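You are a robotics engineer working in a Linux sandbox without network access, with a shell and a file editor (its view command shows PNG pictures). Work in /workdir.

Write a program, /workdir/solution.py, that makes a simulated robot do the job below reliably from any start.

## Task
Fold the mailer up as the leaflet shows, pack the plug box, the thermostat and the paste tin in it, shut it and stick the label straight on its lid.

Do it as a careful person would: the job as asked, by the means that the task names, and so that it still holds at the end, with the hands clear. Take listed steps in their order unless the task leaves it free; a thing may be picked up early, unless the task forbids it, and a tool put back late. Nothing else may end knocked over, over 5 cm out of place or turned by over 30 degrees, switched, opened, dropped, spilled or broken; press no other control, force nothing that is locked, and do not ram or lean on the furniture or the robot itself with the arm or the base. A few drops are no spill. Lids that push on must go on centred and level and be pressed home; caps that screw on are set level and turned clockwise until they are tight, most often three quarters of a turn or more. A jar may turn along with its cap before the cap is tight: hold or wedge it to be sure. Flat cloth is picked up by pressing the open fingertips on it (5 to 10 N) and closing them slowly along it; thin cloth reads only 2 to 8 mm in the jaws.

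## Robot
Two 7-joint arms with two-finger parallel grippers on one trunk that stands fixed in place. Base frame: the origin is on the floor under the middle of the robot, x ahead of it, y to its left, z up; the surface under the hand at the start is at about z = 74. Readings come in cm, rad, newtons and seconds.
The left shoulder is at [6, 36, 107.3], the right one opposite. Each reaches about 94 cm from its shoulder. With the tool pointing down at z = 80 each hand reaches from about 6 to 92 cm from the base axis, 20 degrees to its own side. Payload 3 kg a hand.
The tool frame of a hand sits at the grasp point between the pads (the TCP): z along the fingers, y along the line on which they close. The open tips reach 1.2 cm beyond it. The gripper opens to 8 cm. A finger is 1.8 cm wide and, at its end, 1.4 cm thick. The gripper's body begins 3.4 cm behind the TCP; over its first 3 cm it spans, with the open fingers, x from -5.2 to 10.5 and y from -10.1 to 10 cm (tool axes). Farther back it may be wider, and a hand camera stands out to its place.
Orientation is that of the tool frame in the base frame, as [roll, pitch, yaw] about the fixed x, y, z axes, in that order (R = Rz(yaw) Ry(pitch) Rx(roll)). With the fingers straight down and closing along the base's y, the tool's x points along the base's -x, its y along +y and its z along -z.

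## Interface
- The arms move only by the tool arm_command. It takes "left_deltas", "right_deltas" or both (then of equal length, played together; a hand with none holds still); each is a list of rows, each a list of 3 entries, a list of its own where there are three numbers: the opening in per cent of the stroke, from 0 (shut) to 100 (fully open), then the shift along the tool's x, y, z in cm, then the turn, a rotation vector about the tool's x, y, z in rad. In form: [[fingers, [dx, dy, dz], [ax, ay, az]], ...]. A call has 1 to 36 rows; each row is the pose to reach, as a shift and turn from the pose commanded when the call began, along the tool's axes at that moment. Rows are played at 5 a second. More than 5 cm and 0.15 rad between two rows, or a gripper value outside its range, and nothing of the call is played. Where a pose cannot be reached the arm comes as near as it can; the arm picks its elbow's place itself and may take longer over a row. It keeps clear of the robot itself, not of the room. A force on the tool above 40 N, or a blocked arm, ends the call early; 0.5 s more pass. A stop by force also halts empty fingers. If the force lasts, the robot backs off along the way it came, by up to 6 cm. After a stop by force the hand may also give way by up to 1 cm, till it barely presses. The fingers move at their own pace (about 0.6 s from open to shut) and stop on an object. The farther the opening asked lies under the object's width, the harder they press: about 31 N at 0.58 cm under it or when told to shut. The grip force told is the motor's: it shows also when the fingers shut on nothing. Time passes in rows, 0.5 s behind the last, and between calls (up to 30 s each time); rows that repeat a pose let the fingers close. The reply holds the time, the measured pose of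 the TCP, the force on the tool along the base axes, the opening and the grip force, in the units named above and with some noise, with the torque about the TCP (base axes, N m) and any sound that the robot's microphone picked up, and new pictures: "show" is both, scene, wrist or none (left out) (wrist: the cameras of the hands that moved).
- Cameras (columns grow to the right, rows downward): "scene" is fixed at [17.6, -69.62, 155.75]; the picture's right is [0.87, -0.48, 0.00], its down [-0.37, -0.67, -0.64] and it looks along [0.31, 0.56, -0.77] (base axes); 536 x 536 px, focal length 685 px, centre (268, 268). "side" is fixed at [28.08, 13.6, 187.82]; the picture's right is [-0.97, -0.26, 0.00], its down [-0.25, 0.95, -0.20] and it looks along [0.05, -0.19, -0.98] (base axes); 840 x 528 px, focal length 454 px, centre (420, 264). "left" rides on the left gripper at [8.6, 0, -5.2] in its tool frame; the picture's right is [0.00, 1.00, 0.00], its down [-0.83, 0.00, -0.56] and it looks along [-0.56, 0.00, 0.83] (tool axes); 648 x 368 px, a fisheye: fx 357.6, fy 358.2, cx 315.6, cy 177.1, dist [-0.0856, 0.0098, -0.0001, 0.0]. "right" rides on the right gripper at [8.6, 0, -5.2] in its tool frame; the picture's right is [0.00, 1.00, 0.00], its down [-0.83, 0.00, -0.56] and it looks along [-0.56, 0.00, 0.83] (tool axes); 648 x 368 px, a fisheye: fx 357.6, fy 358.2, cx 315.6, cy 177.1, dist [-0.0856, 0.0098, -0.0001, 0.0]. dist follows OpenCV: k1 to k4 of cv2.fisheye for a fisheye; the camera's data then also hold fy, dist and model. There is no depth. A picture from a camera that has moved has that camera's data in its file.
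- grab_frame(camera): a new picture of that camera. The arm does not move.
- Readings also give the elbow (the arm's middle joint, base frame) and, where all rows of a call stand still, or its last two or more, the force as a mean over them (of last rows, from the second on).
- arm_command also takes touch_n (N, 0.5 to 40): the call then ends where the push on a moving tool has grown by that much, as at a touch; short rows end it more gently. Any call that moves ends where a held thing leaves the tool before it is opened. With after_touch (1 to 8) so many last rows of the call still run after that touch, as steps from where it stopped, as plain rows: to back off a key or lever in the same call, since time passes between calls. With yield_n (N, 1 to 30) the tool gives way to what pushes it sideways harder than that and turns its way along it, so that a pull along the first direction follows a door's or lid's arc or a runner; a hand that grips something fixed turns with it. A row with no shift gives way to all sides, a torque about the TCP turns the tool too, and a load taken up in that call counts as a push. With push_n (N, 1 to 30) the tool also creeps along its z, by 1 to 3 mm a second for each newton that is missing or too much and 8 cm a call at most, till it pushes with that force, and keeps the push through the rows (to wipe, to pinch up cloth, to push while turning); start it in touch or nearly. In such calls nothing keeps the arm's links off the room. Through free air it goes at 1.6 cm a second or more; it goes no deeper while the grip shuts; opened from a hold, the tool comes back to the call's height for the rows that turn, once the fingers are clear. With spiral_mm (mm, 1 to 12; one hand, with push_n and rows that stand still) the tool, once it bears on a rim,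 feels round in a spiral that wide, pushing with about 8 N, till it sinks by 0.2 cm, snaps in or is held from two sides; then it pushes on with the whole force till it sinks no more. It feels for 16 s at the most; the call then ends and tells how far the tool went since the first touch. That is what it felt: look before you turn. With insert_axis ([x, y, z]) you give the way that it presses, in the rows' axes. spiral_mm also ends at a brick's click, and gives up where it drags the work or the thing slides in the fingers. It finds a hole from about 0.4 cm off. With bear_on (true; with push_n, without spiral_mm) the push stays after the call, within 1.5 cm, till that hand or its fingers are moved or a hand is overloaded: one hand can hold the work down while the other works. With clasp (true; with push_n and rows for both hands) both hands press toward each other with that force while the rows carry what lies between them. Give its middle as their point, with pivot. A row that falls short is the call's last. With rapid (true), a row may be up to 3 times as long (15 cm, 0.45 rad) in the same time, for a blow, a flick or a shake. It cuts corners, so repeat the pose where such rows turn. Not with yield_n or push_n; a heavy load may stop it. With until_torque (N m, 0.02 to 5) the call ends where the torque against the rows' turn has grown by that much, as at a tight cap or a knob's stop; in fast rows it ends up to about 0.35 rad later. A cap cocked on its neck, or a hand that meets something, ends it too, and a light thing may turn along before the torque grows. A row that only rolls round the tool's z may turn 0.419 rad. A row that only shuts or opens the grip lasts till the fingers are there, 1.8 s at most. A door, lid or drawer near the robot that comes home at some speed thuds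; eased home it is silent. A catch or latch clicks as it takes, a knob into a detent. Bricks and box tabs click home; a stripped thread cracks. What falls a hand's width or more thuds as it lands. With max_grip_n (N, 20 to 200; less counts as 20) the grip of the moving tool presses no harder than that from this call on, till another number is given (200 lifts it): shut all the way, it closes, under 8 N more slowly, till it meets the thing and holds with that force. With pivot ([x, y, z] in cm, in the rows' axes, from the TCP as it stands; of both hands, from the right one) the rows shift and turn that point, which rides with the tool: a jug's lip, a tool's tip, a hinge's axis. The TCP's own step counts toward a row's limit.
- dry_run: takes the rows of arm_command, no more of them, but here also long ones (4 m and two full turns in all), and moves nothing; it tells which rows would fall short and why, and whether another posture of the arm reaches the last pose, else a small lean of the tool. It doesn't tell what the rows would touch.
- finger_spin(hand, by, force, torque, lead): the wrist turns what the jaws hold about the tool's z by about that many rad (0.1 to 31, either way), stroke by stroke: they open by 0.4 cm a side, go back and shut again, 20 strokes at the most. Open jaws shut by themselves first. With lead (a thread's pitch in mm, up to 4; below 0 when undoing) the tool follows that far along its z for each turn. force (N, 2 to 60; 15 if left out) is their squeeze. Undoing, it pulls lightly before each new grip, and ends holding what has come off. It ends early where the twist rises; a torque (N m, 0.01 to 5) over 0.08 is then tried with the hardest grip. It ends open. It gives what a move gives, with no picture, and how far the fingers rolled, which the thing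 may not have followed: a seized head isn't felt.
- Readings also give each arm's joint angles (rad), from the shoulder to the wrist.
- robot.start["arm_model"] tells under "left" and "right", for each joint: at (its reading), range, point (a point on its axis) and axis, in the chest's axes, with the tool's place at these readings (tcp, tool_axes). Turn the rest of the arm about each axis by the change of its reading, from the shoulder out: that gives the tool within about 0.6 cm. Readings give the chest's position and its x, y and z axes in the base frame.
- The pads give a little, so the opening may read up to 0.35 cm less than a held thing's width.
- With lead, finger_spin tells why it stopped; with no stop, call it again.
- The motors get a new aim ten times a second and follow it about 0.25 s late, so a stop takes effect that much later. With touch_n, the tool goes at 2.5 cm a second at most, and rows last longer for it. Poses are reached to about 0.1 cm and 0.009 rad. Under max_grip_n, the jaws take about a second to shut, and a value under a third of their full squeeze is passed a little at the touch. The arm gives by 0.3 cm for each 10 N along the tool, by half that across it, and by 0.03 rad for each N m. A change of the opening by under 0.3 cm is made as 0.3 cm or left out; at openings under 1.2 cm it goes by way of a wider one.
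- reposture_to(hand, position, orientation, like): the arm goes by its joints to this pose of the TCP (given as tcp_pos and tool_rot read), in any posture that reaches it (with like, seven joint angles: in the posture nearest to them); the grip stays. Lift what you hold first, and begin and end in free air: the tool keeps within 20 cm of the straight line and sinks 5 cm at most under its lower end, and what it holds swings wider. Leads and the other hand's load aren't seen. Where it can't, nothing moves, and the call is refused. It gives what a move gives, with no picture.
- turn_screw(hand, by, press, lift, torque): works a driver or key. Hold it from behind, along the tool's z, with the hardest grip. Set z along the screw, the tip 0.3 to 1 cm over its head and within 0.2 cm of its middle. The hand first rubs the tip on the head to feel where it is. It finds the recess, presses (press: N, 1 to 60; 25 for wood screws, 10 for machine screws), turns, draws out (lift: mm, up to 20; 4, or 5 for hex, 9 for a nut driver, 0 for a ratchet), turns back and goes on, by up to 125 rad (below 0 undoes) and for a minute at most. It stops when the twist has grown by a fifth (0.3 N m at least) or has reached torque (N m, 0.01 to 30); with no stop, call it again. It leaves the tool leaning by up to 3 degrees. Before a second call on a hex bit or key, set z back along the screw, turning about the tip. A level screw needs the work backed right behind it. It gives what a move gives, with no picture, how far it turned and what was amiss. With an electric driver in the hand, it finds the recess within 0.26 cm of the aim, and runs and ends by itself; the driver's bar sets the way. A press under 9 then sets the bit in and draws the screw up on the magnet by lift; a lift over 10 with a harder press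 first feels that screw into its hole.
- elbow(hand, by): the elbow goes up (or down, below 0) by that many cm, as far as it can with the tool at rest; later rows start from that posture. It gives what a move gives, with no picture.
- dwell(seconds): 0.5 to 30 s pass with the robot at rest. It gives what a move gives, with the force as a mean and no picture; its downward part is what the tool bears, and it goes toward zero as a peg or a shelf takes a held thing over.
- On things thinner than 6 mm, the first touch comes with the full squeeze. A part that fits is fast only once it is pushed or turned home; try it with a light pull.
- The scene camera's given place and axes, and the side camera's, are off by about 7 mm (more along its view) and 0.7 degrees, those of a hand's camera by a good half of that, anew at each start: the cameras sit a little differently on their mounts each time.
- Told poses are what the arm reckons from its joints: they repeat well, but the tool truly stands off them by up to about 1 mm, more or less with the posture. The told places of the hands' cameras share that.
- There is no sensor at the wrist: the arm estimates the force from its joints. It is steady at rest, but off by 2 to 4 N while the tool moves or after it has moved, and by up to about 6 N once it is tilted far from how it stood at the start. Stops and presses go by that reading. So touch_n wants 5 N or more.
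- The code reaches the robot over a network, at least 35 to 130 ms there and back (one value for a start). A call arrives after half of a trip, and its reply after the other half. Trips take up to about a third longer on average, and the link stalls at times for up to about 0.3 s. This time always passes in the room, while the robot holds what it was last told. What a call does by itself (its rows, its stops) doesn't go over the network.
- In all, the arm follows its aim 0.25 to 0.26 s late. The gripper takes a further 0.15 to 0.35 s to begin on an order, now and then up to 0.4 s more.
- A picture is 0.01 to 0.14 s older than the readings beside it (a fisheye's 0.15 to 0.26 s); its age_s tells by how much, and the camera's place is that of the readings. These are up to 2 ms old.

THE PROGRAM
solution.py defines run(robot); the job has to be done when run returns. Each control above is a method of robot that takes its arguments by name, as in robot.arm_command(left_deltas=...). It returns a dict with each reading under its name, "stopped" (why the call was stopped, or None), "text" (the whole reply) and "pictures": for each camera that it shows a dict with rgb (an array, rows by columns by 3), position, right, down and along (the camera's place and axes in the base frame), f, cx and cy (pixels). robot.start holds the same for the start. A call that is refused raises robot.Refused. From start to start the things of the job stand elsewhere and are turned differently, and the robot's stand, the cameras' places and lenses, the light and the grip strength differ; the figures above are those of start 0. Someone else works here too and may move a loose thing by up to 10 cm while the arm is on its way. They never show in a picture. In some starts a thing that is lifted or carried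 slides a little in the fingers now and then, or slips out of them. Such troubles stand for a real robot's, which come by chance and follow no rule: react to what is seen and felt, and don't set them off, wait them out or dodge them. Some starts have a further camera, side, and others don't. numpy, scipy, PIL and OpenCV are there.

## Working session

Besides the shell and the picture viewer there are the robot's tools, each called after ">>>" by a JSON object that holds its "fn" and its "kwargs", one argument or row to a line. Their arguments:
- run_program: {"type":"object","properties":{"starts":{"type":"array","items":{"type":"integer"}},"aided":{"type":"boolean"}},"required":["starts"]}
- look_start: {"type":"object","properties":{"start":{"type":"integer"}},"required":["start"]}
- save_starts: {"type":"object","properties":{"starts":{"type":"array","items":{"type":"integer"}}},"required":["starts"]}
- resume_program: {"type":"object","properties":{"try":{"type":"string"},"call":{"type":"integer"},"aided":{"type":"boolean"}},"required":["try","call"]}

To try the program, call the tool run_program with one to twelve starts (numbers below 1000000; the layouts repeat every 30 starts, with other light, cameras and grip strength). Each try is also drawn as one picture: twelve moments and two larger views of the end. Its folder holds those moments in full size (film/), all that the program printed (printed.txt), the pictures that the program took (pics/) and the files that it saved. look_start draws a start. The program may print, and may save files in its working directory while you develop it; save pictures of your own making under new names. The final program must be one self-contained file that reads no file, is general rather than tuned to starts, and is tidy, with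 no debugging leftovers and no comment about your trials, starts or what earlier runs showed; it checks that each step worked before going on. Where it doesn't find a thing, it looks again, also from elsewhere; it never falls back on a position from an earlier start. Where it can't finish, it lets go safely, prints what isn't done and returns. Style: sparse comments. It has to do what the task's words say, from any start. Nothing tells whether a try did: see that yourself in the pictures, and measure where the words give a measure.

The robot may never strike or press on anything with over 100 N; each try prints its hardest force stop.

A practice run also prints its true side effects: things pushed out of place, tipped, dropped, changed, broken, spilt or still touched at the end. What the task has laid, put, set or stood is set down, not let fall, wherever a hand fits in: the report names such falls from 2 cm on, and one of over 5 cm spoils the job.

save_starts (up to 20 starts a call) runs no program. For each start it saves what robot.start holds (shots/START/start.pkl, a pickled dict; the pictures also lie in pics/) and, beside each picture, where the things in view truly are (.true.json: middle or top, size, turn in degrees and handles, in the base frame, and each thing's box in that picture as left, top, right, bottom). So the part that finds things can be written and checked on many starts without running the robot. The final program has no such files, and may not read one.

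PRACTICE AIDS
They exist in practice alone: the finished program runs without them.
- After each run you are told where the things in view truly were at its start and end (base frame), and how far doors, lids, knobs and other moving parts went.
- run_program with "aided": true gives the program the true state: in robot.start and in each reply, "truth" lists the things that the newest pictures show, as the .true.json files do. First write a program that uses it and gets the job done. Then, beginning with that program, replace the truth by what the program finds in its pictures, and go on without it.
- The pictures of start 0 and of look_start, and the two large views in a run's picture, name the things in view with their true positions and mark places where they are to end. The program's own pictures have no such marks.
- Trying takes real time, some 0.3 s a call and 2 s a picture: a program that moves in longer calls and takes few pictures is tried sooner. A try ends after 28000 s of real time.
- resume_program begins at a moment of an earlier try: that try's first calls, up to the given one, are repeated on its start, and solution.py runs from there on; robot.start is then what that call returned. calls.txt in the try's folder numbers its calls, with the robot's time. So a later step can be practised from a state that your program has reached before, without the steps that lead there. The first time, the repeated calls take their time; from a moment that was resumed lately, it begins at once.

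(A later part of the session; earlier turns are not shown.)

```bash
cd /workdir; cat src/d_plan.py
```

```text
# ---------------------------------------------------------------- tool poses, for the mailer's right side

def pinch(hand, x=7.4, lean=10):
    """The tool pose that holds the flat front wall by its edge, in the mailer's frame."""
    return mirrored(tool(vec(x, -HALF_Y - 5.9, CARD / 2), vec(-sin(lean), cos(lean), 0), EX), SIDE[hand])


def front_at(angle):
    return turn(-EX, angle, PANELS['front'][1])


def presser(x, y, azimuth):
    """Fingertips on the flat card, the hand leaning over toward its camera."""
    d = vec(cos(azimuth), sin(azimuth), 0)
    return tool(vec(x, y, CARD), -d * sin(20) - EZ * cos(20), d, at=(0.9, 0, TIP))


def fork(x, y, z, lean, opening, finger=1):
    """Fingers side by side along x, leaning outward, with the end of the outer (1) or inner (-1) pad at that point."""
    return tool(vec(x, y, z), vec(-sin(lean), 0, -cos(lean)), -EY, at=(0, -finger * opening / 25, TIP)), opening


def scoop(hinge, length, y, angle, lean, opening, swing=0, lap=1.3):
    """The fork with its outer pad under the edge of a panel that stands at this angle."""
    edge = vec(hinge, y, CARD / 2) + length * vec(cos(angle), 0, sin(angle)) + CARD / 2 * vec(sin(angle), 0, -cos(angle))
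    along = max(angle, 90 - lean)
    tip = edge - lap * vec(cos(along), 0, sin(along))
    return turn(EZ, swing, tip) @ fork(*tip, lean, opening)[0], opening


def side_scoop(angle, y=0):
    return scoop(HALF_X, 13.57, y, angle, np.interp(angle, (60, 88), (40, 30)), np.interp(angle, (60, 88), (100, 55)))


def ear_scoop(angle):
    return scoop(9, 5.7, 9.4, angle, np.interp(angle, (50, 139), (40, 20)), np.interp(angle, (50, 110), (100, 40)),
                 np.interp(angle, (30, 80), (12, 0)))


def curl(outer, top, inner, lean, opening, reach):
    """The fork with its inner fingertip on the inner wall, `reach` from the crease, while the flap is folded that far."""
    F = panel_frames({'right outer': outer, 'right top': top, 'right inner': inner})['right inner']
    pad = apply(F, (16.52 + reach, -1, 0))
    pad -= F[:3, 2] * max(0, -1.45 * vec(cos(lean), 0, -sin(lean)) @ F[:3, 2])
    return fork(*pad, lean, opening, -1)


CURL = [(40, 3, 3, 40, 0, 3.4), (70, 5, 5, 35, 0, 3.4), (91, 20, 8, 32, 30, 3.4), (91, 55, 10, 28, 80, 3.5),
        (91, 85, 12, 24, 85, 3.8), (91, 92, 25, 18, 72, 4.1), (91, 95, 42, 10, 58, 4.3), (91, 92, 62, 3, 40, 4.1),
        (91, 85, 85, 0, 28, 4.0)]


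def astride_side(x, z, opening, lean=0):
    return tool(vec(x, -1, z), vec(-sin(lean), 0, -cos(lean)), -EY), opening


def back_ear_pinch(angle):
    """The tool on the back ear while the back wall stands at this angle."""
    F = panel_frames({'back': angle, 'right back ear': np.interp(angle, (40, 70), (82, 92))})['right back ear']
    lean, normal = np.interp(angle, (0, 45), (5, -13)), F[:3, 2]
    z = vec(0, -sin(lean), -cos(lean))
    z -= normal * (z @ normal)
    return tool(apply(F, (13.0, 11.0, CARD / 2)), z, np.cross(normal, z)), 0


def lid_part(name, lid=0, wing=0, tuck=0):
    return panel_frames({'back': 89, 'lid': lid, 'right wing': wing, 'tuck': tuck})[name]


def with_pad(R, side, corner, point, opening):
    """The tool, turned by R, with a corner at the end of one pad (the one toward `side`) at that point."""
    at = (corner, np.sign(R[:3, 1] @ side) * opening / 25, TIP)
    return tool(point, R[:3, 2], R[:3, 0], at=at), opening


def wing_pinch(angle):
    return lid_part('right wing', wing=angle) @ tool(vec(12.4, 21.3, CARD / 2), vec(-sin(20), -cos(20), 0), EX), 0


def wing_push(angle):
    point = apply(lid_part('right wing', wing=angle), (np.interp(angle, (100, 135), (11.1, 12.8)), 20.5, 0))
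    return with_pad(wing_pinch(np.interp(angle, (100, 135), (100, 92)))[0], EX, -0.9, point, 70)


def tuck_pinch(lid, tuck):
    return lid_part('tuck', lid, tuck=tuck) @ tool(vec(4.5, 28.3, CARD / 2), vec(-sin(10), -cos(10), 0), EX), 0


def tuck_press(lid, tuck):
    """The tuck flap's edge in the corner between the palm and the front finger."""
    R = turn(EX, np.clip(lid + tuck - 90, 0, 15)) @ tool(vec(0, 0, 0), -EZ, EX)
    return tool(apply(lid_part('tuck', lid, tuck=tuck), (4.5, 30.5, 0)), R[:3, 2], EX, at=(0, 4.1, -3.4)), 100


def on_lid(lid, behind):
    return apply(lid_part('lid', lid), (2.5, 24.63 - behind, 0))


def lid_back(lid, behind):
    """The open fork with its rear fingertip on the lid, that far behind the tuck flap's crease."""
    return with_pad(turn(EX, -19) @ tool(vec(0, 0, 0), -EZ, EX), EY, 0, on_lid(lid, behind), 100)


def lid_front(lid, tuck, behind, ahead):
    """The fork astride that crease, with one fingertip on the lid and one on the tuck flap."""
    across = on_lid(lid, behind) - apply(lid_part('tuck', lid, tuck=tuck), (2.5, 24.63 + ahead, 0))
    R = tool(vec(0, 0, 0), np.cross(across, EX), EX)
    return with_pad(R, EY, 0, on_lid(lid, behind), min(100, 12.5 * np.linalg.norm(across)))


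TUCK_IN = [(45, 62, 5, 3.9), (49, 90, 5.2, 3.9), (55, 113, 5.4, 3.9), (61, 114, 5.9, 3.8), (71, 103, 6.8, 3.3)]


def through(pose, keys, parts=5):
    keys = np.array(keys, float)
    return [pose(*(np.interp(t, range(len(keys)), k) for k in keys.T)) for t in span(0, len(keys) - 1, 1 / parts)]


def label_fork(tab, slope, roll, opening=0):
    """In the label's frame: the fork with its near pad, at this slope, under the edge of the tab at this angle."""
    z = vec(0, cos(slope), -sin(slope))
    R = tool(vec(0, 0, 0), z, EX) @ turn(EY, -roll)
    edge = vec(0, -0.15 - LABEL_PART * (0.5 + cos(tab)), LABEL_PART * sin(tab))
    return tool(edge + 0.2 * z, R[:3, 2], R[:3, 0], at=(0, opening / 25, (TIP + HEEL) / 2)), opening


def label_ways(hand, feeder, lid, slope, roll):
    """A hand's ways to get under the tab, scoop it up, peel the label off, lay it on the lid and leave it."""
    def held(offsets, tab=70):
        return [(shift(0, *offset) @ label_fork(tab, tab, roll)[0], 0) for offset in offsets]

    scoop_tab = [label_fork(a, slope, roll, np.interp(a, (20, slope), (slope + 35, 18))) for a in span(0, slope, 3)]
    start, opening = scoop_tab[0]
    under = [(shift(0, y, z) @ start, opening) for y, z in ((-1.5, 3), (-1.5, -2.3 * cos(slope)), (0, -2.3 * cos(slope)))]
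    peel = held([(1.5, 3)], slope + 5) + held([(4, 12)])
    lay = held([(5.5, 12), (5.5, 6.3), (3.2, 5.4), (1.2, 3), (0.3, 1.2), (0, 0.1)])
    leave = [(T, 25) for T, _ in held([(-1.5, 1), (-3.5, 6), (8, 14)])]
    return LabelWays(*([(frame @ mirrored(T, SIDE[hand]), opening) for T, opening in way]
                       for frame, way in zip((feeder, feeder, feeder, lid, lid), (under, scoop_tab, peel, lay, leave))))


LabelWays = namedtuple('LabelWays', 'under scoop peel lay leave')
LABEL_GRIPS = (50, 20), (50, 40), (56, 50), (62, 55)
LABEL_PART, LABEL_PLACE = 3.8, shift(2, 0.3, WALL + CARD)

# The height and the width at which an item is gripped, the hand's lean, and where the hand lets it go in the mailer.
Item = namedtuple('Item', 'height width lean place')
ITEMS = {'plug box': Item(2.2, 4.5, 0, vec(-3.2, 0.3, 3.65)), 'paste tin': Item(2.9, 4.85, 10, vec(3, 2, 4.3)),
         'thermostat': Item(3.05, 5.1, 0, vec(1.5, -2.85, 3.6))}


# ---------------------------------------------------------------- making room

FREE_DEPTH, OVERHANG = 46, 3.5
MIDDLE = vec(0, 6.5, 0)
FEEDER_TOP = 7.5
FEEDER = np.array([((-6, -3.3, -FEEDER_TOP), (6, 8.5, 0)), ((-4.2, -5.9, -1), (4.2, 0, 0.2))])
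BLANK = np.vstack([outer_face(name, 1.5) for name in PANELS])


def blank_at(x, y, yaw):
    return on_table(x, y, yaw) @ shift(-MIDDLE)


def blank_place(box):
    return np.r_[apply(box, MIDDLE)[:2], yaw_of(box)]


def blank_way(first, last, step, angle):
    count = max(np.linalg.norm((last - first)[:2]) / step, abs(last[2] - first[2]) / angle)
    return np.linspace(first, last, int(count) + 2)[1:]


def gap_to_feeder(label, points):
    return box_distance(apply(inv(label), points), FEEDER).min()


def swept_beside(box, hand):
    """Points of the room that a hand takes up while it gets under the flaps on its side."""
    poses = [shift(3, 0, 0) @ side_scoop(9.5, y)[0] for y in (-1, 0)] + [shift(3, 0, 0) @ ear_scoop(23)[0], side_scoop(30)[0]]
    return np.vstack([apply(box @ mirrored(T, SIDE[hand]), HAND) for T in poses])


def footprint(name, place, fingers=False):
    """Circles (x, y, r) that cover an item and, if asked, the open fingers beside it."""
    circles = [(0, y, 2.6) for y in ((-3.2, 0, 3.2) if name == 'plug box' else (0,))] + [(x, 0, 1.2) for x in (-4.8, 4.8)] * fingers
    return np.array([(*apply(place, (x, y, 0))[:2], r) for x, y, r in circles])


def work_place(near, label):
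    """Where the mailer is folded: square to the robot, with room for the right hand beside the feeder."""
    x = min(near + 15, max(52, near + 10))
    for y in range(7, 31):
        box = on_table(x, y, -90)
        if gap_to_feeder(label, np.vstack([swept_beside(box, 'right'), apply(box, BLANK)])) > 2:
            return box
    raise Failed('no room to fold the mailer')


def drag_plan(box, near, y, label):
    """Places (x, y, yaw) by way of which the blank gets its front wall over the table's edge without hitting anything."""
    first = blank_place(box)
    turned = wrap(-90 - first[2])
    margin = min(1.5, gap_to_feeder(label, apply(box, BLANK)) - 0.2)
    depth = max(near + FREE_DEPTH, apply(box, BLANK)[:, 0].max() + 0.2)
    x = near + HALF_Y + WALL - OVERHANG + MIDDLE[1]
    plans = []
    for aside in range(0, 20, 2):
        for swing in (turned, turned - 360 * np.sign(turned)):
            last = vec(x, y + aside, first[2] + swing)
            clear = np.r_[x + 1, last[1], first[2]]
            for stops in ([], [clear], [np.r_[first[0], first[1] + 6, first[2]], clear]):
                plans.append((aside + abs(swing) / 12 + 2 * len(stops), [first] + stops + [last]))
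    for _, stops in sorted(plans, key=lambda plan: plan[0]):
        legs = list(zip(stops, stops[1:]))
        swept = np.vstack([apply(blank_at(*p), BLANK) for leg in legs for p in blank_way(*leg, 2, 5)])
        if swept[:, 0].max() < depth and gap_to_feeder(label, swept) > margin:
            return [p for leg in legs for p in blank_way(*leg, 24, 45)], swept
    raise Failed('no room to turn the blank')


def drag_holds(first, last, label):
    """Choices of where both hands press on the blank, in its frame, to drag it from one place to another."""
    across = turn(EZ, -(first[2] + last[2]) / 2)[:3, 1]
    along = np.cross(across, EZ)
    ring = 1.8 * np.array([vec(cos(a), sin(a), 0) for a in range(0, 360, 45)])
    for a, b in sorted(((a, b) for a in range(-2, 14) for b in range(-8, 9, 2)), key=lambda ab: np.hypot(*ab)):
        points = {h: MIDDLE + (a - 12.2 * SIDE[h]) * across + b * along for h in HANDS}
        holds = {h: tool(points[h], -EZ, -SIDE[h] * across, at=(0, 0, TIP)) for h in HANDS}
        on_card = all(np.linalg.norm(BLANK - p, axis=1).min() < 1 for h in HANDS for p in points[h] + ring)
        if on_card and all(gap_to_feeder(label, apply(blank_at(*p) @ holds['right'], HAND)) > 1.5
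                           for p in np.linspace(first, last, 6)):
            yield holds
```

```bash
cd /workdir; cat src/a_core.py
```

```text
"""Folds a roll-end mailer, packs it, shuts it and labels it. Lengths in cm, fold angles in degrees."""
import re
from collections import namedtuple
from contextlib import suppress
from itertools import product

import cv2
import numpy as np
from scipy.spatial import cKDTree
from scipy.spatial.transform import Rotation

TABLE = 74.0
TIP, HEEL = 1.22, -0.55
HANDS = ('left', 'right')
OTHER = {'left': 'right', 'right': 'left'}
SIDE = {'left': -1, 'right': 1}
EX, EY, EZ = np.eye(3)


class Failed(Exception):
    pass


# ---------------------------------------------------------------- geometry

def vec(*a):
    return np.array(a, float)


def unit(v):
    return np.asarray(v, float) / np.linalg.norm(v)


def sin(deg):
    return np.sin(np.radians(deg))


def cos(deg):
    return np.cos(np.radians(deg))


def wrap(deg, period=360):
    return (deg + period / 2) % period - period / 2


def span(a, b, step):
    return np.linspace(a, b, max(1, int(np.ceil(abs(b - a) / step))) + 1)


def rotvec(T):
    return cv2.Rodrigues(T[:3, :3].copy())[0].ravel()


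def shift(*p):
    T = np.eye(4)
    T[:3, 3] = np.hstack(p)
    return T


def turn(axis, deg, about=(0, 0, 0)):
    T = np.eye(4)
    T[:3, :3] = cv2.Rodrigues(unit(axis) * np.radians(deg))[0]
    T[:3, 3] = about - T[:3, :3] @ about
    return T


def inv(T):
    out = np.eye(4)
    out[:3, :3] = T[:3, :3].T
    out[:3, 3] = -T[:3, :3].T @ T[:3, 3]
    return out


def apply(T, points):
    return np.asarray(points, float) @ T[:3, :3].T + T[:3, 3]


def on_table(x, y, yaw):
    return shift(x, y, TABLE) @ turn(EZ, yaw)


def yaw_of(T):
    return np.degrees(np.arctan2(T[1, 0], T[0, 0]))


def tool(point, z, x, at=(0, 0, 0)):
    """The tool pose with these z and x axes that puts its own point `at` on `point`."""
    z = unit(z)
    x = unit(x - z * np.dot(x, z))
    T = np.eye(4)
    T[:3, :3] = np.column_stack([x, np.cross(z, x), z])
    T[:3, 3] = point - T[:3, :3] @ at
    return T


def between(A, B, step=4.0, angle=8.0):
    """Poses on the straight way from A (left out) to B."""
    r, d = rotvec(inv(A) @ B), B[:3, 3] - A[:3, 3]
    n = max(1, int(np.ceil(max(np.linalg.norm(d) / step, np.degrees(np.linalg.norm(r)) / angle) - 1e-6)))
    out = []
    for k in range(1, n + 1):
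        T = shift(d * k / n) @ A
        T[:3, :3] = A[:3, :3] @ cv2.Rodrigues(r * k / n)[0]
        out.append(T)
    return out


def dense(start, poses, step=4.0, angle=7.5):
    out = [start]
    for T in poses:
        out += between(out[-1], T, step, angle)
    return out[1:]


def mirrored(T, s):
    """A tool pose for the mailer's right side (s = 1) or its mirror image on the left (s = -1)."""
    return np.diag([s, 1, 1, 1.0]) @ T @ np.diag([1, s, 1, 1.0])


# ---------------------------------------------------------------- the mailer
# Its frame: origin on the table under the floor's middle, x along the walls with the ears, y toward the lid.

CARD = 0.3
HALF_X, HALF_Y, WALL, LID, TUCK = 9.33, 6.15, 6.5, 11.98, 5.87


def _panels():
    def both(half):
        return half + [(-x, y) for x, y in half[::-1]]

    ear = [(9, 6.5), (14.7, 6.7), (14.7, 10.9), (12.2, 12.25), (9, 12.4)]
    wing = [(8.22, 13), (9.7, 13.4), (11.2, 14.5), (12.6, 16.1), (13.8, 18.15), (13.8, 22.05), (8.22, 24.02)]
    table = {
        'floor': (None, (0, 0), EX, both([(HALF_X, -HALF_Y), (HALF_X, HALF_Y)])),
        'front': ('floor', (0, -HALF_Y), -EX, both([(9, -12.65), (9, -HALF_Y)])),
        'back': ('floor', (0, HALF_Y), EX, both([(9, HALF_Y), (9, 12.65)])),
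        'lid': ('back', (0, 12.65), EX, both([(8.22, 12.65), (8.22, 24.63)])),
        'tuck': ('lid', (0, 24.63), EX, both([(7.72, 24.63), (7.7, 28.7), (7.15, 29.95), (5.8, 30.6)])),
    }
    for side, s in SIDE.items():
        for name, parent, x, outline in (
                ('front ear', 'front', 9, [(x, -y) for x, y in ear]),
                ('back ear', 'back', 9, ear),
                ('wing', 'lid', 8.22, wing),
                ('outer', 'floor', HALF_X, [(HALF_X, -6.2), (15.83, -6.2), (15.83, 6.2), (HALF_X, 6.2)]),
                ('top', side + ' outer', 15.83, [(15.83, -5.9), (16.52, -5.8), (16.52, 5.8), (15.83, 5.9)]),
                ('inner', side + ' top', 16.52, [(16.52, -5.8), (22.95, -5.5), (22.95, 5.5), (16.52, 5.8)])):
            table[f'{side} {name}'] = (parent, (s * x, 0), -s * EY, [(s * x, y) for x, y in outline])
    return {name: (parent, vec(*hinge, CARD / 2), axis, np.array([(x, y, CARD / 2) for x, y in outline]))
            for name, (parent, hinge, axis, outline) in table.items()}


PANELS = _panels()


def panel_frames(folds):
    """For each panel the motion that takes it from the flat blank to its folded place."""
    frames = {None: np.eye(4)}
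    for name, (parent, hinge, axis, _) in PANELS.items():
        frames[name] = frames[parent] @ turn(axis, folds.get(name, 0), hinge)
    del frames[None]
    return frames


# ---------------------------------------------------------------- the arms

class Arm:
    """Kinematics of one arm, to tell beforehand which ways it can go."""

    def __init__(self, start, hand):
        model = start['arm_model'][hand]
        chest = shift(start['chest position'])
        chest[:3, :3] = np.array(start['chest axes']).T
        self.q0 = np.array(model['at'])
        self.low, self.high = np.array(model['range']).T
        points, axes = apply(chest, model['point']), np.array([chest[:3, :3] @ unit(a) for a in model['axis']])
        self.lines = np.stack([points, axes], -1)
        self.twists = np.array([(turn(a, 90, p) - turn(a, -90, p)) / 2 for p, a in zip(points, axes)])
        self.tool0 = chest @ shift(model['tcp'])
        self.tool0[:3, :3] = chest[:3, :3] @ np.array(model['tool_axes']).T
        self.side = SIDE[hand]

    def forward(self, q):
        """The tool's pose, and a point on each joint's axis and its direction."""
        angles = (q - self.q0)[:, None, None]
        frames = np.eye(4) + np.sin(angles) * self.twists + (1 - np.cos(angles)) * (self.twists @ self.twists)
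        for i in range(1, 7):
            frames[i] = frames[i - 1] @ frames[i]
        points, axes = (frames[:, :3, :3] @ self.lines).T
        return frames[6] @ self.tool0, points.T + frames[:, :3, 3], axes.T

    def jacobian(self, q):
        T, points, axes = self.forward(q)
        return T, np.vstack([np.cross(axes, T[:3, 3] - points).T / 30, axes.T])

    def solve(self, goal, q):
        """The joint angles that reach the goal with the least change from q, or None."""
        low, high = self.low + 0.05, self.high - 0.05
        for _ in range(20):
            T, J = self.jacobian(q)
            error = np.r_[(goal[:3, 3] - T[:3, 3]) / 30, rotvec(goal @ inv(T))]
            if np.abs(error).max() < 0.002:
                return q
            free = np.ones(7)
            for _ in range(2):
                step = (J * free).T @ np.linalg.solve(J * free @ J.T + 1e-3 * np.eye(6), error)
                free = free * ~((q + step < low) | (q + step > high))
            q = np.clip(q + step * min(1, 0.3 / (np.abs(step).max() + 1e-9)), low, high)
        return None

    def swivel(self, q):
        """How far the elbow is swung outward from its highest place."""
        shoulder, _, _, elbow, wrist, _, _ = self.forward(q)[1]
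        line = unit(wrist - shoulder)
        left = unit(np.cross(EZ, line))
        return np.degrees(np.arctan2(-self.side * left @ (elbow - shoulder), np.cross(line, left) @ (elbow - shoulder)))

    def margin(self, postures):
        """How far these postures keep from the joints' limits, and from where the arm's way cannot be foreseen."""
        q = np.array(postures)
        singular = np.hypot(q[:, [1, 5]], np.cos(q[:, [2, 4]]))
        return min((q - self.low).min(), (self.high - q).min(), singular.min() - 0.2)

    def swing(self, q, steps):
        """The postures through which the elbow swings by so many steps, either way, with the tool at rest; or None."""
        out, goal, ahead = [q], self.forward(q)[0], np.eye(7)[2] * steps
        for _ in range(abs(steps)):
            null = np.linalg.svd(self.jacobian(q)[1])[2][-1]
            ahead = 0.3 * null * np.sign(null @ ahead)
            q = self.solve(goal, q + ahead)
            if q is None or np.linalg.norm(q - out[-1] - ahead) > 0.1:
                return None
            out.append(q)
        return out[1:]

    def courses(self, q, T, parts):
        """Ways through parts (poses, swings that may follow them), each as all its postures and those of each swing."""
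        if not parts:
            yield [], []
            return
        poses, choices = parts[0]
        passed = self.follow(dense(T, poses, 8, 15), q)
        for steps in choices if passed else ():
            swung = self.swing(passed[-1], steps)
            if swung is not None:
                for postures, swings in self.courses((passed + swung)[-1], poses[-1], parts[1:]):
                    yield passed + swung + postures, [swung] + swings

    def follow(self, poses, q):
        """Joint angles along a dense way, or None."""
        out = []
        for T in poses:
            q = self.solve(T, q)
            if q is None:
                return None
            out.append(q)
        return out

    def balls(self, q):
        """Spheres (x, y, z, r) round the arm, from the shoulder to the flange."""
        T, points, axes = self.forward(q)
        elbow, wrist, cover = points[3], points[4], axes[5] * self.side * np.sign(self.lines[5, 1, 1])
        ahead = unit(np.sign(axes[4] @ (wrist - elbow)) * axes[4])
        out = [(*points[1], 10.5), (*(elbow + points[1]) / 2, 8), (*elbow, 8.5)]
        out += [(*(wrist - ahead * d), 6.2) for d in (0, 20, 26, 32, 38)]
        out += [(*(wrist - ahead * d + cover * c), 5) for d, c in ((0, 7.5), (7, 8), (14, 6.5), (20, 4))]
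        out += [(*(T[:3, 3] - d * T[:3, 2]), 5) for d in (13, 17, 21, 25)]
        return np.array(out)


def hand_boxes(opening):
    """Boxes (low corner, high corner) round the gripper in its tool frame; the fingers come first."""
    g = opening / 25
    fingers = [((-0.9, g, HEEL), (0.9, g + 1.45, TIP)), ((-1.05, g, -1.5), (1.05, g + 2.05, HEEL)),
               ((-1.05, g, -3.4), (1.05, g + 2.65, -1.5))]
    fingers += [((a[0], -b[1], a[2]), (b[0], -a[1], b[2])) for a, b in fingers]
    return np.array(fingers + [((-2, -10.2, -5), (2, 10.2, -3.4)), ((-3.1, -10.2, -10.4), (3.1, 10.2, -5)),
                               ((-5.2, -1.5, -9), (-2, 1.5, -5.3)), ((7, -1.4, -7.6), (10.5, 1.4, -4)),
                               ((3, -0.7, -9.6), (7.5, 0.7, -6.6))])


def box_points(boxes, gap):
    out = []
    for low, high in boxes:
        grid = np.stack(np.meshgrid(*[span(a, b, gap) for a, b in zip(low, high)]), -1).reshape(-1, 3)
        out.append(grid[((grid == low) | (grid == high)).any(1)])
    return np.vstack(out)


HAND_BOXES = np.array([*hand_boxes(100), ((-4.2, -4.2, -29), (4.2, 4.2, -10.4))])
HAND = box_points(HAND_BOXES, 2)
BALL = np.array([unit(p) for p in box_points([((-1, -1, -1), (1, 1, 1))], 1)])


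def box_distance(points, boxes):
    """Signed distance of each point from the nearest box."""
    d = np.maximum(boxes[:, 0].T[..., None] - points.T[:, None], points.T[:, None] - boxes[:, 1].T[..., None]).copy()
    return (np.sqrt((np.maximum(d, 0) ** 2).sum(0)) + np.minimum(d.max(0), 0)).min(0)


def leaning(azimuth, lean, spin):
    """The tool's turn when it leans toward that azimuth; at spin 0 its camera is on top."""
    d = vec(cos(azimuth), sin(azimuth), 0)
    return tool(vec(0, 0, 0), -d * sin(lean) - EZ * cos(lean), -d * cos(lean) + EZ * sin(lean)) @ turn(EZ, spin)


def outer_face(name, gap=0.25):
    outline = PANELS[name][3][:, :2].astype(np.float32)
    grid = np.stack(np.meshgrid(*map(span, outline.min(0), outline.max(0), (gap, gap))), -1).reshape(-1, 2)
    return np.array([(x, y, 0) for x, y in grid if cv2.pointPolygonTest(outline, (float(x), float(y)), True) > -0.01])


FACES = {name: outer_face(name) for name in PANELS}


def against(R, name, point, folds):
    """The tool, turned by R, with its shut fingers just touching a panel's outer face, their tip over that point."""
    F = panel_frames(folds)[name]
    face, fingers = apply(F, FACES[name]), hand_boxes(0)[:6]
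    T = shift(apply(F, (*point, -7))) @ R @ shift(0, 0, -TIP)
    for _ in range(16):
        T = shift(F[:3, 2] * box_distance(apply(inv(T), face), fingers).min()) @ T
    return T
```

```bash
cd /workdir; cat src/c_eye.py; cat dev/aid.py dev/q1.py dev/q2.py
```

```text
# ---------------------------------------------------------------- seeing

CAMERA = tool(vec(8.6, 0, -5.2), vec(-0.56, 0, 0.83), EY)


def viewpoint(target, azimuth, tilt, distance):
    """The tool pose from which its camera looks down on the target, tilted that far toward the azimuth."""
    d = vec(cos(azimuth), sin(azimuth), 0)
    along = -d * sin(tilt) - EZ * cos(tilt)
    return tool(target - distance * along, along, np.cross(-d, along)) @ inv(CAMERA)


def nudge(x):
    T = shift(x[:3])
    T[:3, :3] = cv2.Rodrigues(np.radians(x[3:]))[0]
    return T


def ramp(values, low, high):
    return np.clip((values - low) / (high - low), 0, 1)


def slab(outline, low, high):
    return np.vstack([np.c_[outline[:, :2], np.full(len(outline), z)] for z in (low, high)])


SLABS = {name: slab(panel[3], 0, CARD) for name, panel in PANELS.items()}


def mailer_solids(box, folds):
    return [apply(box @ F, SLABS[name]) for name, F in panel_frames(folds).items()]


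class Camera:
    """What is learnt of a hand's camera: how it sits on its mount, and the colour it gives the table."""

    def __init__(self):
        self.mount, self.table = np.eye(4), None


class View:
    """A picture from a hand's camera. `blocks` are convex solids that may hide what lies behind them."""

    def __init__(self, picture, camera, blocks):
        self.lens, self.camera, self.blocks = picture, camera, blocks
        self.told = shift(picture['position'])
        self.told[:3, :3] = np.column_stack([picture[axis] for axis in ('right', 'down', 'along')])
        self.log = np.log(cv2.GaussianBlur(np.float32(picture['rgb']), (0, 0), 0.8) + 8)
        clear = np.float32((picture['rgb'].max(2) > 1) & ~self.covered(blocks))
        self.clear = cv2.erode(clear, np.ones((9, 9), np.uint8), borderValue=0)

    def covered(self, solids):
        """The pixels that these convex solids take up."""
        mask = np.zeros(self.log.shape[:2], np.uint8)
        for near in map(self.local, solids):
            if near[:, 2].max() > 1:
                corners = near[cv2.convexHull(self.flat(near), returnPoints=False)[:, 0]]
                corners[:, 2] = np.maximum(corners[:, 2], 1)
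                rim = np.linspace(corners, np.roll(corners, -1, 0), 8, axis=1).reshape(-1, 3)
                cv2.fillPoly(mask, [np.int32(np.round(self.pixels(rim)))], 1)
        return mask > 0

    def local(self, points):
        return apply(inv(self.told @ self.camera.mount), points)

    @staticmethod
    def flat(local):
        return np.float32(local[:, :2] / np.maximum(local[:, 2:], 1))

    def pixels(self, local):
        c, r = self.lens, np.hypot(local[..., 0], local[..., 1]) + 1e-9
        t = np.minimum(np.arctan2(r, local[..., 2]), 1.5)
        scale = t * np.polyval([*c['dist'][::-1], 1], t * t) / r
        return np.stack([c['cx'] + c['f'] * scale * local[..., 0], c['cy'] + c['fy'] * scale * local[..., 1]], -1) - 0.5

    def project(self, points):
        return self.pixels(self.local(points))

    @staticmethod
    def sample(image, pixels):
        return cv2.remap(image, np.float32(pixels), None, cv2.INTER_LINEAR)

    def plan(self, image, grid):
        """The image at these points of the room, and which of them it shows."""
        pixels = self.project(grid)
        return self.sample(image, pixels), self.sample(self.clear, pixels) > 0.99

    def tint(self):
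        """Log colours against those of the table."""
        return self.log - self.camera.table

    def card(self):
        red, green, blue = cv2.split(self.tint())
        return ramp(red - blue, 0.05, 0.4) * ramp(red - green, 0, 0.06)

    def hues(self):
        red, green, blue = cv2.split(self.tint())
        return {'red': ramp(red - green - np.maximum(green - blue, 0), 0.08, 0.25), 'steel': ramp(blue - red, 0, 0.1),
                'yellow': ramp(2 * green - red - blue, 0.12, 0.32), 'dark': ramp(-green, 0.2, 0.7), 'card': self.card()}

    def outline(self, solids, gap=0.5):
        """Points on the silhouette of convex solids, each as two of their corners and a share of the way between."""
        flat = self.flat(self.local(np.vstack(solids)))
        first = np.cumsum([0] + [len(s) for s in solids])
        hulls = [a + cv2.convexHull(flat[a:b], returnPoints=False)[:, 0] for a, b in zip(first, first[1:])]
        i, j = np.hstack(hulls), np.hstack([np.roll(h, -1) for h in hulls])
        count = np.int32(np.linalg.norm(flat[j] - flat[i], axis=1) * 30 / gap + 0.5)
        share = np.hstack([(np.arange(n) + 0.5) / n for n in count if n])
        i, j = np.repeat(i, count), np.repeat(j, count)
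        along = flat[j] - flat[i]
        outward = along[:, ::-1] * (1, -1) / np.linalg.norm(along, axis=1)[:, None]
        free = np.ones(len(i), bool)
        for reach in (0.003, 0.015):
            probe = flat[i] + share[:, None] * along + reach * outward
            for h in hulls:
                side, offset = np.roll(flat[h], -1, 0) - flat[h], probe[:, None] - flat[h]
                free &= (side[:, 0] * offset[..., 1] - side[:, 1] * offset[..., 0]).min(1) < 0
        return i[free], j[free], share[free, None]

    def edges(self, image, solids, reach):
        """Where the image steps down near the solids' silhouette: the points, their normals and the steps' places."""
        i, j, share = self.outline(solids)
        corners = np.vstack(solids)
        points = corners[i] + share * (corners[j] - corners[i])
        pixels = self.project(points)
        along = self.project(points + 0.01 * (corners[j] - corners[i])) - pixels
        along /= np.linalg.norm(along, axis=1)[:, None] + 1e-12
        normal = along[:, ::-1] * (1, -1)
        offsets = np.arange(-reach - 4, reach + 5)
        lines = pixels[:, None] + offsets[:, None] * normal[:, None]
        profile = np.mean([self.sample(image, lines + k * along[:, None]) for k in (-2, 0, 2)], 0)
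        seen = self.sample(self.clear, lines).min(1) > 0.99
        windows = np.lib.stride_tricks.sliding_window_view(profile, 9, axis=1)
        steps = windows @ vec(1, 1, 1, 1, 0, -1, -1, -1, -1) / 4
        best = (steps - 0.2 * np.abs(offsets[4:-4]) / reach).argmax(1)
        window = windows[np.arange(len(best)), best]
        high, low = window[:, :2].mean(1), window[:, -2:].mean(1)
        fine = ramp(window, low[:, None], np.maximum(high, low + 0.1)[:, None]).sum(1) - 4.5
        found = seen & (high - low > 0.4)
        place = (pixels * normal).sum(1) + offsets[4 + best] + fine
        return (i[found], j[found], share[found], normal[found], place[found]), seen.sum()


def fit(views, images, model, start, spread, reaches=(14, 8, 4, 3)):
    """Fits the numbers of a model, which gives convex solids, to its edges in the views.

    Returns them, their standard errors and the share of the silhouette that was found in its place."""
    x = start = np.array(start, float)
    for reach in reaches:
        solids = model(x)
        marks, seen = zip(*(view.edges(image, solids, reach) for view, image in zip(views, images)))

        def misses(x):
            corners = np.vstack(model(x))
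            return np.hstack([(view.project(corners[i] + share * (corners[j] - corners[i])) * normal).sum(1) - place
                              for view, (i, j, share, normal, place) in zip(views, marks)])

        for _ in range(3):
            miss = misses(x)
            J = np.column_stack([misses(x + 0.01 * step) - miss for step in np.eye(len(x))]) / 0.01
            for _ in range(4):
                weight = 0.2 / (1 + (miss / (0.3 * reach)) ** 2)
                H = J.T @ (J * weight[:, None]) + np.diag(np.power(spread, -2.0))
                step = -np.linalg.solve(H, J.T @ (weight * miss) + (x - start) / np.square(spread))
                x, miss = x + step, miss + J @ step
    return x, np.sqrt(np.diag(np.linalg.inv(H))), (np.abs(misses(x)) < 2).sum() / max(1, sum(seen))


def table_grid(low, high, z, pitch):
    xs, ys = np.meshgrid(np.arange(low[0], high[0], pitch), np.arange(low[1], high[1], pitch), indexing='ij')
    return np.stack([xs, ys, np.full_like(xs, TABLE + z)], -1)


def mosaic(views, images, grid):
    """The mean of what the views show at these points, and how many of them show each."""
    plans = [view.plan(image, grid) for view, image in zip(views, images)]
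    count = np.sum([seen for _, seen in plans], 0)
    total = np.sum([(plan.T * seen.T).T for plan, seen in plans], 0)
    return np.float32((total.T / np.maximum(count, 1).T).T), count


def stencil(polygons, yaw, radius, pitch):
    n = int(radius / pitch)
    out = np.zeros((2 * n + 1, 2 * n + 1), np.uint8)
    for polygon in polygons:
        points = apply(turn(EZ, yaw), polygon)[:, 1::-1] / pitch + n
        cv2.fillConvexPoly(out, np.int32(np.round(points * 16)), 1, shift=4)
    return np.float32(out)


def best_match(layers, stencils, yaws, grid):
    """The score and the pose at which the stencils, a function of the yaw, best match these layers of a plan."""
    best = -np.inf, None
    for yaw in yaws:
        score = sum(cv2.matchTemplate(layer, pattern, cv2.TM_CCORR) for layer, pattern in zip(layers, stencils(yaw)))
        k = np.unravel_index(score.argmax(), score.shape) + (np.array(grid.shape[:2]) - score.shape) // 2
        if score.max() > best[0]:
            best = score.max(), on_table(*grid[k[0], k[1], :2], yaw)
    return best


def learn_table_colour(view):
    """The table is the commonest colour where the things lie, once the brown card is left out."""
    plan, seen = view.plan(view.log, table_grid((47, -45), (75, 52), 0, 0.5))
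    colours = plan[seen]
    colours = colours[colours[:, 1] > np.median(colours[:, 1]) - 0.4]
    warmth = colours[:, 0] - colours[:, 2]
    view.camera.table = np.median(colours[np.abs(warmth - np.percentile(warmth, 25)) < 0.06], 0)


def spot_blank(views):
    """The flat blank's pose, roughly, wherever it lies."""
    grid = table_grid((-5, -65), (115, 85), CARD, 0.5)
    card, count = mosaic(views, [view.card() for view in views], grid)
    middle = vec(0, 8, 0)

    def stencils(yaw):
        inside = stencil([panel[3] - middle for panel in PANELS.values()], yaw, 30, 0.5)
        return [(2 * inside - cv2.dilate(inside, np.ones((11, 11)))) / inside.sum()]

    _, pose = best_match([np.float32((2 * card - 1) * (count > 0))], stencils, range(0, 360, 4), grid)
    return pose @ shift(-middle)


def disc(radius):
    return np.array([(radius * cos(a), radius * sin(a), 0) for a in range(0, 360, 10)])


def oblong(left, right, near, far):
    return np.array([(left, near, 0), (right, near, 0), (right, far, 0), (left, far, 0)])


# For each thing the height of its top and its patches there: a hue, an area and its surround, and their weights.
LOOKS = {
    'plug box': (1.8, [('red', oblong(-2.25, 0.25, -5.25, 5.25), oblong(-3, 1, -6, 6), 0.7, -0.7),
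                       ('steel', oblong(0.25, 2.25, -5.25, 5.25), oblong(-0.5, 3, -6, 6), 0.4, -0.4)]),
    'paste tin': (2.4, [('yellow', disc(2.45), disc(3.2), 1, -1)]),
    'thermostat': (2.45, [('yellow', disc(1.8), disc(2.7), 2, -4), ('steel', disc(2.6), disc(3.2), 0.4, -0.4)]),
    'label': (7.5, [('dark', oblong(-3.8, 3.8, -1.5, 5.9), oblong(-5, 5, -1.5, 7.1), -1, 1)]),
    'stuck label': (6.8, [('card', oblong(-3.8, 3.8, -5.7, 5.7), oblong(-5, 5, -5.7, 5.7), -1, 1)]),
}
ROUND = 'paste tin', 'thermostat'


def spot(name, view, low, high):
    """The score and the pose of the best match for a thing within this part of the table."""
    height, patches = LOOKS[name]
    hues = view.hues()
    yaws = [-90] if name in ROUND else range(0, 360, 5)

    def stencils(yaw):
        for _, area, surround, weight, counterweight in patches:
            inner = stencil([area], yaw, 9, pitch)
            outer = stencil([surround], yaw, 9, pitch) - inner
            yield inner * (weight / inner.sum()) + outer * (counterweight / outer.sum())

    for pitch in (0.25, 0.07):
        grid = table_grid(np.subtract(low, 9), np.add(high, 9), height, pitch)
        layers = [np.multiply(*view.plan(hues[hue], grid)) for hue, *_ in patches]
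        score, pose = best_match(layers, stencils, yaws, grid)
        low, high = pose[:2, 3] - 0.8, pose[:2, 3] + 0.8
        yaws = yaw_of(pose) + np.arange(-4, 4.1, 0.5) if len(yaws) > 1 else yaws
    if name == 'plug box' and yaw_of(pose) > 0:
        pose = pose @ turn(EZ, 180)
    return score, pose


def spot_fallen(view, low, high, known):
    """The pose of the largest patch that is neither table nor card nor one of the known solids, or None."""
    hues, grid = view.hues(), table_grid(low, high, 1.8, 0.2)
    strange = np.max([hues[hue] for hue in ('red', 'yellow', 'steel')], 0) * ~view.covered(known)
    patches = np.uint8(np.multiply(*view.plan(strange, grid)) > 0.4)
    for operation, size in ((cv2.MORPH_CLOSE, 5), (cv2.MORPH_OPEN, 7)):
        patches = cv2.morphologyEx(patches, operation, np.ones((size, size), np.uint8))
    outlines = [np.float32(grid[c[:, 0, 1], c[:, 0, 0], :2])
                for c in cv2.findContours(patches, cv2.RETR_EXTERNAL, cv2.CHAIN_APPROX_NONE)[0]]
    outlines = [outline for outline in outlines if 5 < cv2.contourArea(outline) < 75]
    if not outlines:
        return None
    middle, (a, b), yaw = cv2.minAreaRect(max(outlines, key=cv2.contourArea))
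    return on_table(*middle, wrap(yaw + 90 * (a > b) + 90, 180) - 90)


def calibrate(views, box):
    """Finds the flat blank's pose together with the way that the cameras sit on their mounts."""
    cameras = list(dict.fromkeys(view.camera for view in views))

    def model(x):
        for camera, numbers in zip(cameras, x[3:].reshape(-1, 6)):
            camera.mount = nudge(numbers)
        return mailer_solids(on_table(*x[:3]), {})

    start = np.r_[box[:2, 3], yaw_of(box), np.zeros(6 * len(cameras))]
    spread = np.r_[3, 3, 10, np.full(6 * len(cameras), 0.4)]
    x, _, share = fit(views, [view.card() for view in views], model, start, spread, (20, 12, 6, 3, 3))
    return on_table(*x[:3]), share


def track(view, box, folds):
    """The share of the mailer's outline that is seen near this pose and these folds, and its pose there."""
    names = list(folds)

    def model(x):
        return mailer_solids(on_table(*x[:3]), dict(zip(names, x[3:])))

    start = np.r_[box[:2, 3], yaw_of(box), list(folds.values())]
    x, _, share = fit([view], [view.card()], model, start, np.r_[1, 1, 3, np.full(len(names), 4)])
    return share, on_table(*x[:3])


def coverage(view):
    """A score for a pose and folds of the mailer: how well its silhouette covers the card in the picture."""
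    card = (2 * view.card() - 1) * view.clear
    return lambda box, folds: card[view.covered(mailer_solids(box, folds))].sum()


def spot_mailer(view, box, folds):
    """The mailer's pose, roughly, after it has been shifted from where it stood."""
    score = coverage(view)
    for step, reach, angles in ((4, 3, [0]), (2, 1, (-20, -10, 0, 10, 20)), (1, 1, (-4, 0, 4)), (0.6, 1, (-2, 0, 2))):
        moves = product(range(-reach, reach + 1), range(-reach, reach + 1), angles)
        box = max([box @ shift(step * x, step * y, 0) @ turn(EZ, a) for x, y, a in moves], key=lambda B: score(B, folds))
    return box


def fold_seen(view, box, folds, name):
    """The angle of one panel that best agrees with the picture; the expected one where the picture cannot tell."""
    score = coverage(view)
    return max(range(-30, 101, 2), key=lambda angle: score(box, {**folds, name: angle}) - 3 * abs(angle - folds[name]))


def table_edges(views):
    """The x of the table's near edge and the y of its left one, by its dark rim."""
    grid = table_grid((20, -45), (70, 85), 0, 0.2)
    light, count = mosaic(views, [view.tint()[..., 1] for view in views], grid)
    light = np.ma.array(light, mask=count == 0)
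    ahead = np.ma.median(light[:, :480], 1).filled(-9)
    rim = np.minimum(ahead[:-12], ahead[12:]) - np.where(ahead > -9, ahead, 9)[6:-6]
    near = 6 + rim[:160].argmax()
    across = np.ma.median(light[near + 15:near + 90], 0).filled(-9)
    left = 440 + np.argmax(across[440:] < across[430:-10] - 0.4)
    return grid[near, 0, 0] - 0.5, grid[0, left, 1] + 0.8


# ---------------------------------------------------------------- dev aids
np.set_printoptions(suppress=True, precision=2, linewidth=200)
NAMES = {'front': 'front wall', 'back': 'back wall', 'lid': 'lid', 'tuck': 'tuck flap'}
for _s in HANDS:
    NAMES.update({f'{_s} {a}': f'{_s} {b}' for a, b in (('front ear', 'front ear'), ('back ear', 'back ear'), ('wing', 'lid wing'), ('outer', 'outer wall'), ('top', 'wall top'), ('inner', 'inner wall'))})
SOUNDS = []; LAST = {}; QUIET = []; TOFILE = []; say = print
def print(*a, **k):
    if TOFILE and not MOCK:
        with open('trace.txt', 'a') as f: say(*a, file=f, **k)
    else: say(*a, **k)
_play = Rig.play
def where(): return '/'.join([f.name for f in __import__('traceback').extract_stack() if f.name not in ('play', '_heard', 'go', 'where', '<lambda>')][-3:])
def _heard(self, *a, **k):
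    if len(a) > 1: print('JOLT', ''.join(re.findall(r'(?:stopped in|out of reach).*', self.reply['text']))[:150], where())
    try: return _play(self, *a, **k)
    except Stopped as e:
        if 'changed by' not in str(e): print('STOP', str(e)[:100], where())
        raise
    finally: SOUNDS.extend(' <%s>' % x[:70] for x in self.reply['text'].splitlines() if re.search('sound|click|hear|thud', x))
Rig.play = _heard
KNOWN = {}; MOCK = False; SIDECAM = []
def truth(rig, cams=('side',), need=()):
    T = {}
    for c in list(cams) + ['scene', 'left', 'right']:
        if c not in cams and 'mailer' in T and all('mailer ' + NAMES.get(n, '') in T or n in T for n in need): break
        if c == 'side' and c not in rig.robot.start['pictures'] and not SIDECAM: continue
        for t in rig.robot.grab_frame(camera=c)['truth']: T.setdefault(t['name'], t)
    return T
def true_box(T):
    m = T['mailer']; yaw = m['yaw']; v = 0
    for n in ('front', 'back', 'left outer', 'right outer'):
        t = T.get('mailer ' + NAMES[n])
        if t: v += complex(*t['axis'][:2]) / complex(*PANELS[n][2][:2])
    if v: yaw = np.degrees(np.angle(v))
    return on_table(*m['centre'][:2], yaw)
def true_folds(T):
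    return {n: T['mailer ' + k]['now'] for n, k in NAMES.items() if 'mailer ' + k in T}
def report(rig, tag, need=(), cams=('side',), terse=False):
    T = truth(rig, cams, need)
    if 'mailer' not in T: print(tag, true_folds(T)); return
    B = true_box(T); f = true_folds(T); KNOWN.update(f)
    ab = lambda n: ''.join(w[0] for w in n.split()).upper() if ' ' in n else n
    s = '%s: box %s %.1f z%.2f t%s |' % (tag, B[:2, 3], yaw_of(B), T['mailer']['centre'][2] - 74.15, T['mailer']['tilt'])
    s += ' '.join('%s=%.0f' % (ab(n), a) for n, a in f.items() if abs(a - LAST.get(n, 0)) > 4 or n in need); LAST.update({n: a for n, a in f.items() if abs(a - LAST.get(n, 0)) > 4})
    s += ''.join(' z%s=%.1f' % (ab(n), T['mailer ' + NAMES[n]]['centre'][2] - 74.15) for n in need if 'mailer ' + NAMES[n] in T and tag == 'tilted')
    for h in HANDS:
        p = apply(inv(B), rig.pose(h)[:3, 3])
        if np.linalg.norm(p) < 33 and h not in QUIET and not terse: s += ' | %s %s F%s w%.2f' % (h[0], p, np.round(rig.force(h) @ B[:3, :3]).astype(int), rig.width(h))
    print(s + ''.join(SOUNDS), end='' if terse else '\n'); SOUNDS.clear(); return B
def eye(at, target, down):
    a = unit(np.array(target, float) - at); return tool(np.array(at, float), a, np.cross(down, a)) @ inv(CAMERA)
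class Aided(Job):
    def __init__(self, robot):
        global JOB
        JOB = self; Job.__init__(self, robot); self.rig.strained = {h for h in HANDS if np.linalg.norm(self.rig.force(h)) > 9}
        if not MOCK: __import__('pickle').dump({k: v for k, v in robot.start.items() if k != 'pictures'}, open('resume.pkl', 'wb'))
    def note(self, tag, need=('front',)): return report(self.rig, tag, need)
    def sync(self, tag='sync', need=()):
        self.box = report(self.rig, tag, need); self.folds.update(KNOWN)
        h = getattr(self, 'holder', None)
        if h and not MOCK: self.grasp = inv(self.box @ front_at(self.folds['front'])) @ self.rig.pose(h)
        return self.box
def insist(f):
    for k in range(5):
        try: return f()
        except Stopped as e: print('insist', str(e)[:60])
VERBOSE = []
def _note(self, tag, need=('front',)):
    return report(self.rig, tag, need)
Aided.note = _note
def _tell(self, tag, F=None):
    if MOCK: return tag.startswith('grips') and setattr(self.rig.robot, 'grips', tag)
    if F is None: return print('>>', tag)
    for c in ('right', 'side', 'left', 'scene'):
        try: t = {t['name']: t for t in self.rig.robot.grab_frame(camera=c)['truth']}.get('label')
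        except self.rig.robot.Refused: continue
        if t: return print(tag, apply(inv(F), t['centre']), 'yaw %.1f' % wrap(t['yaw'] - yaw_of(F)), 'tilt', t['tilt'], np.array(t['foot_top_z']) - F[2, 3], self.rig.width('right'), self.rig.width('left'))
Aided.tell = _tell
LOG = []
def save(self, **more):
    if MOCK: return
    import pickle
    LOG.append(dict(box=self.box, folds=dict(self.folds), holder=self.holder, grasp=self.grasp, near=self.near, left=self.left, label=self.label, items=dict(self.items), clock=self.rig.reply['clock'],
                    cams={h: (c.mount, c.table) for h, c in self.cameras.items()}, aim=dict(self.rig.aim), opening=dict(self.rig.opening), strained=set(self.rig.strained), **more))
    pickle.dump(LOG, open('log.pkl', 'wb'))
def _locate(self, hand, *aim):
    before, folds = self.box, dict(self.folds)
    view = Job.locate(self, hand, *aim)
    if MOCK: return view
    share = track(view, self.box, self.folds)[0]
    T = truth(self.rig, (hand,)); tag = 'L%d' % len(LOG)
    if 'mailer' in T:
        B = report(self.rig, tag, (), (hand, 'scene'), terse=True); D = inv(B) @ self.box; M = inv(B) @ before
        print('   moved %.1f %.1f %.1f err %.2f %.2f %.1f share %.2f' % (*M[:2, 3], yaw_of(M), *D[:2, 3], yaw_of(D), share), where().split('/')[-2])
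    else: B = None; print(tag, self.box[:2, 3], yaw_of(self.box), share)
    save(self, hand=hand, lens=view.lens, blocks=view.blocks, before=before, prior=folds, true=B, known=dict(KNOWN))
    if B is not None and (np.linalg.norm(D[:2, 3]) > 0.6 or abs(yaw_of(D)) > 2.5): print('VISION OFF')
    return view
Aided.locate = _locate
_fs = fold_seen
def fold_seen(view, box, folds, name):
    if MOCK: return folds[name]
    a = _fs(view, box, folds, name); print('  seen', name, a, 'true %.0f' % KNOWN.get(name, -99)); return a
def _regain(self, hand, need=('front',)):
    B = self.sync('resume', need); self.rig.opening[hand] = 0; self.holder = hand; self.grasp = inv(B @ front_at(self.folds['front'])) @ self.rig.pose(hand)
Aided.regain = _regain
_route = Rig.route
def _routed(self, hand, way, height, spread=False):
    cost, stages = _route(self, hand, way, height, spread); w = where().split('/')
    if w[-2] == 'travel' and cost > 0.69:
        fresh = stages is not None and len(stages) == 2
        if MOCK: self.robot.log += ' [%s %s %.1f%s]' % (w[0][:9], hand[0], cost, 'F' * fresh)
        else: print('  route', w[0], hand[0], '%.1f' % cost, 'F' * fresh)
        if MOCK and __import__('os').environ.get('DUMP') == w[0] + hand[0]: __import__('pickle').dump((hand, way, height, spread, {k: v for k, v in self.reply.items() if k != 'pictures'}, self.aim, self.obstacles(), JOB.label, JOB.box), open('/tmp/dump%s.pkl' % __import__('sys').argv[1], 'wb'))
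    return cost, stages
Rig.route = _routed

def run(robot):
    J = Aided(robot); TOFILE.append(1)
    try:
        J.survey(); J.fold_up(); J.fill(); J.shut(); J.stick()
    except Failed as e:
        if MOCK: raise
        say('FAILED', str(e)[:150], [f.name for f in __import__('traceback').extract_tb(e.__traceback__)][1:]); VERBOSE.append(1); J.note('end')
    if MOCK: robot.log = '=%.0f,%.0f t%.0f' % (*J.box[:2, 3], robot.t) + ''.join(re.findall(r' \[.*?\]', robot.log))

class Dropper:
    def __init__(s, robot, J, kinds): s.robot, s.J, s.done, s.rng, s.plan, s.kinds = robot, J, set(), np.random.default_rng(), {}, kinds
    def __getattr__(s, k): return getattr(s.robot, k)
    def arm_command(s, **a):
        fr, name, phase, inner = __import__('sys')._getframe(), None, None, []
        while fr:
            inner.append(fr.f_code.co_name)
            if fr.f_code.co_name in ('park', 'pack'): name, phase = fr.f_locals['name'], fr.f_code.co_name; break
            fr = fr.f_back
        rows = a.get('left_deltas')
        if name and (name, phase) not in s.done and rows and rows[0][0] == 0 and s.J.rig.width('left') < 7 and 'pick' not in inner:
            kind = 'carry' if 'carry' in inner else 'touch' if 'touch' in inner else 'over'
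            if s.plan.setdefault((name, phase), s.rng.choice(s.kinds[phase])) == kind:
                s.done.add((name, phase)); k = s.rng.integers(min(2, len(rows) - 1), max(3, len(rows) - 1) if kind != 'touch' else 5); g = 12.5 * (s.J.rig.width('left') + 0.3)
                k = max(k, len(rows) - 4) if kind == 'over' else k
                cut = rows[:k] + [[g, *r[1:]] for r in (rows[k:] + rows[-1:] * 2)[:2]]
                s.robot.arm_command(left_deltas=cut); r = s.robot.arm_command(left_deltas=[[0, [0, 0, 0], [0, 0, 0]]])
                r['stopped'] = 'stopped in row %d (left hand): the held thing left the tool' % min(k + 1, len(rows)); s.robot.dwell(seconds=2)
                t = {t['name']: t for c in ('scene', 'left') for t in s.robot.grab_frame(camera=c)['truth']}.get(name)
                print('DROP', name, phase, kind, k, len(rows), 'hand', apply(inv(s.J.box), r['left_tcp_pos']), t and (apply(inv(s.J.box), t['centre']), t['tilt']))
                return r
        return s.robot.arm_command(**a)
_holds = Job.holds
def _held(self, view, name):
    ok = _holds(self, view, name); t = {t['name']: t for t in self.rig.robot.grab_frame(camera='left')['truth']}.get(name)
    print('HOLDS', name, ok, t and (apply(inv(self.box), t['centre']), t['tilt'])); return ok
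Aided.holds = _held
def run(robot):
    J = Aided(robot); TOFILE.append(1); J.rig.robot = Dropper(robot, J, {'park': ['carry', 'carry', 'none'], 'pack': ['carry', 'carry', 'over', 'over', 'touch', 'none']})
    try:
        J.survey(); J.fold_up(); J.fill(); J.shut(); J.stick()
    except Failed as e:
        say('FAILED', str(e)[:150], [f.name for f in __import__('traceback').extract_tb(e.__traceback__)][1:]); VERBOSE.append(1); J.note('end')
```

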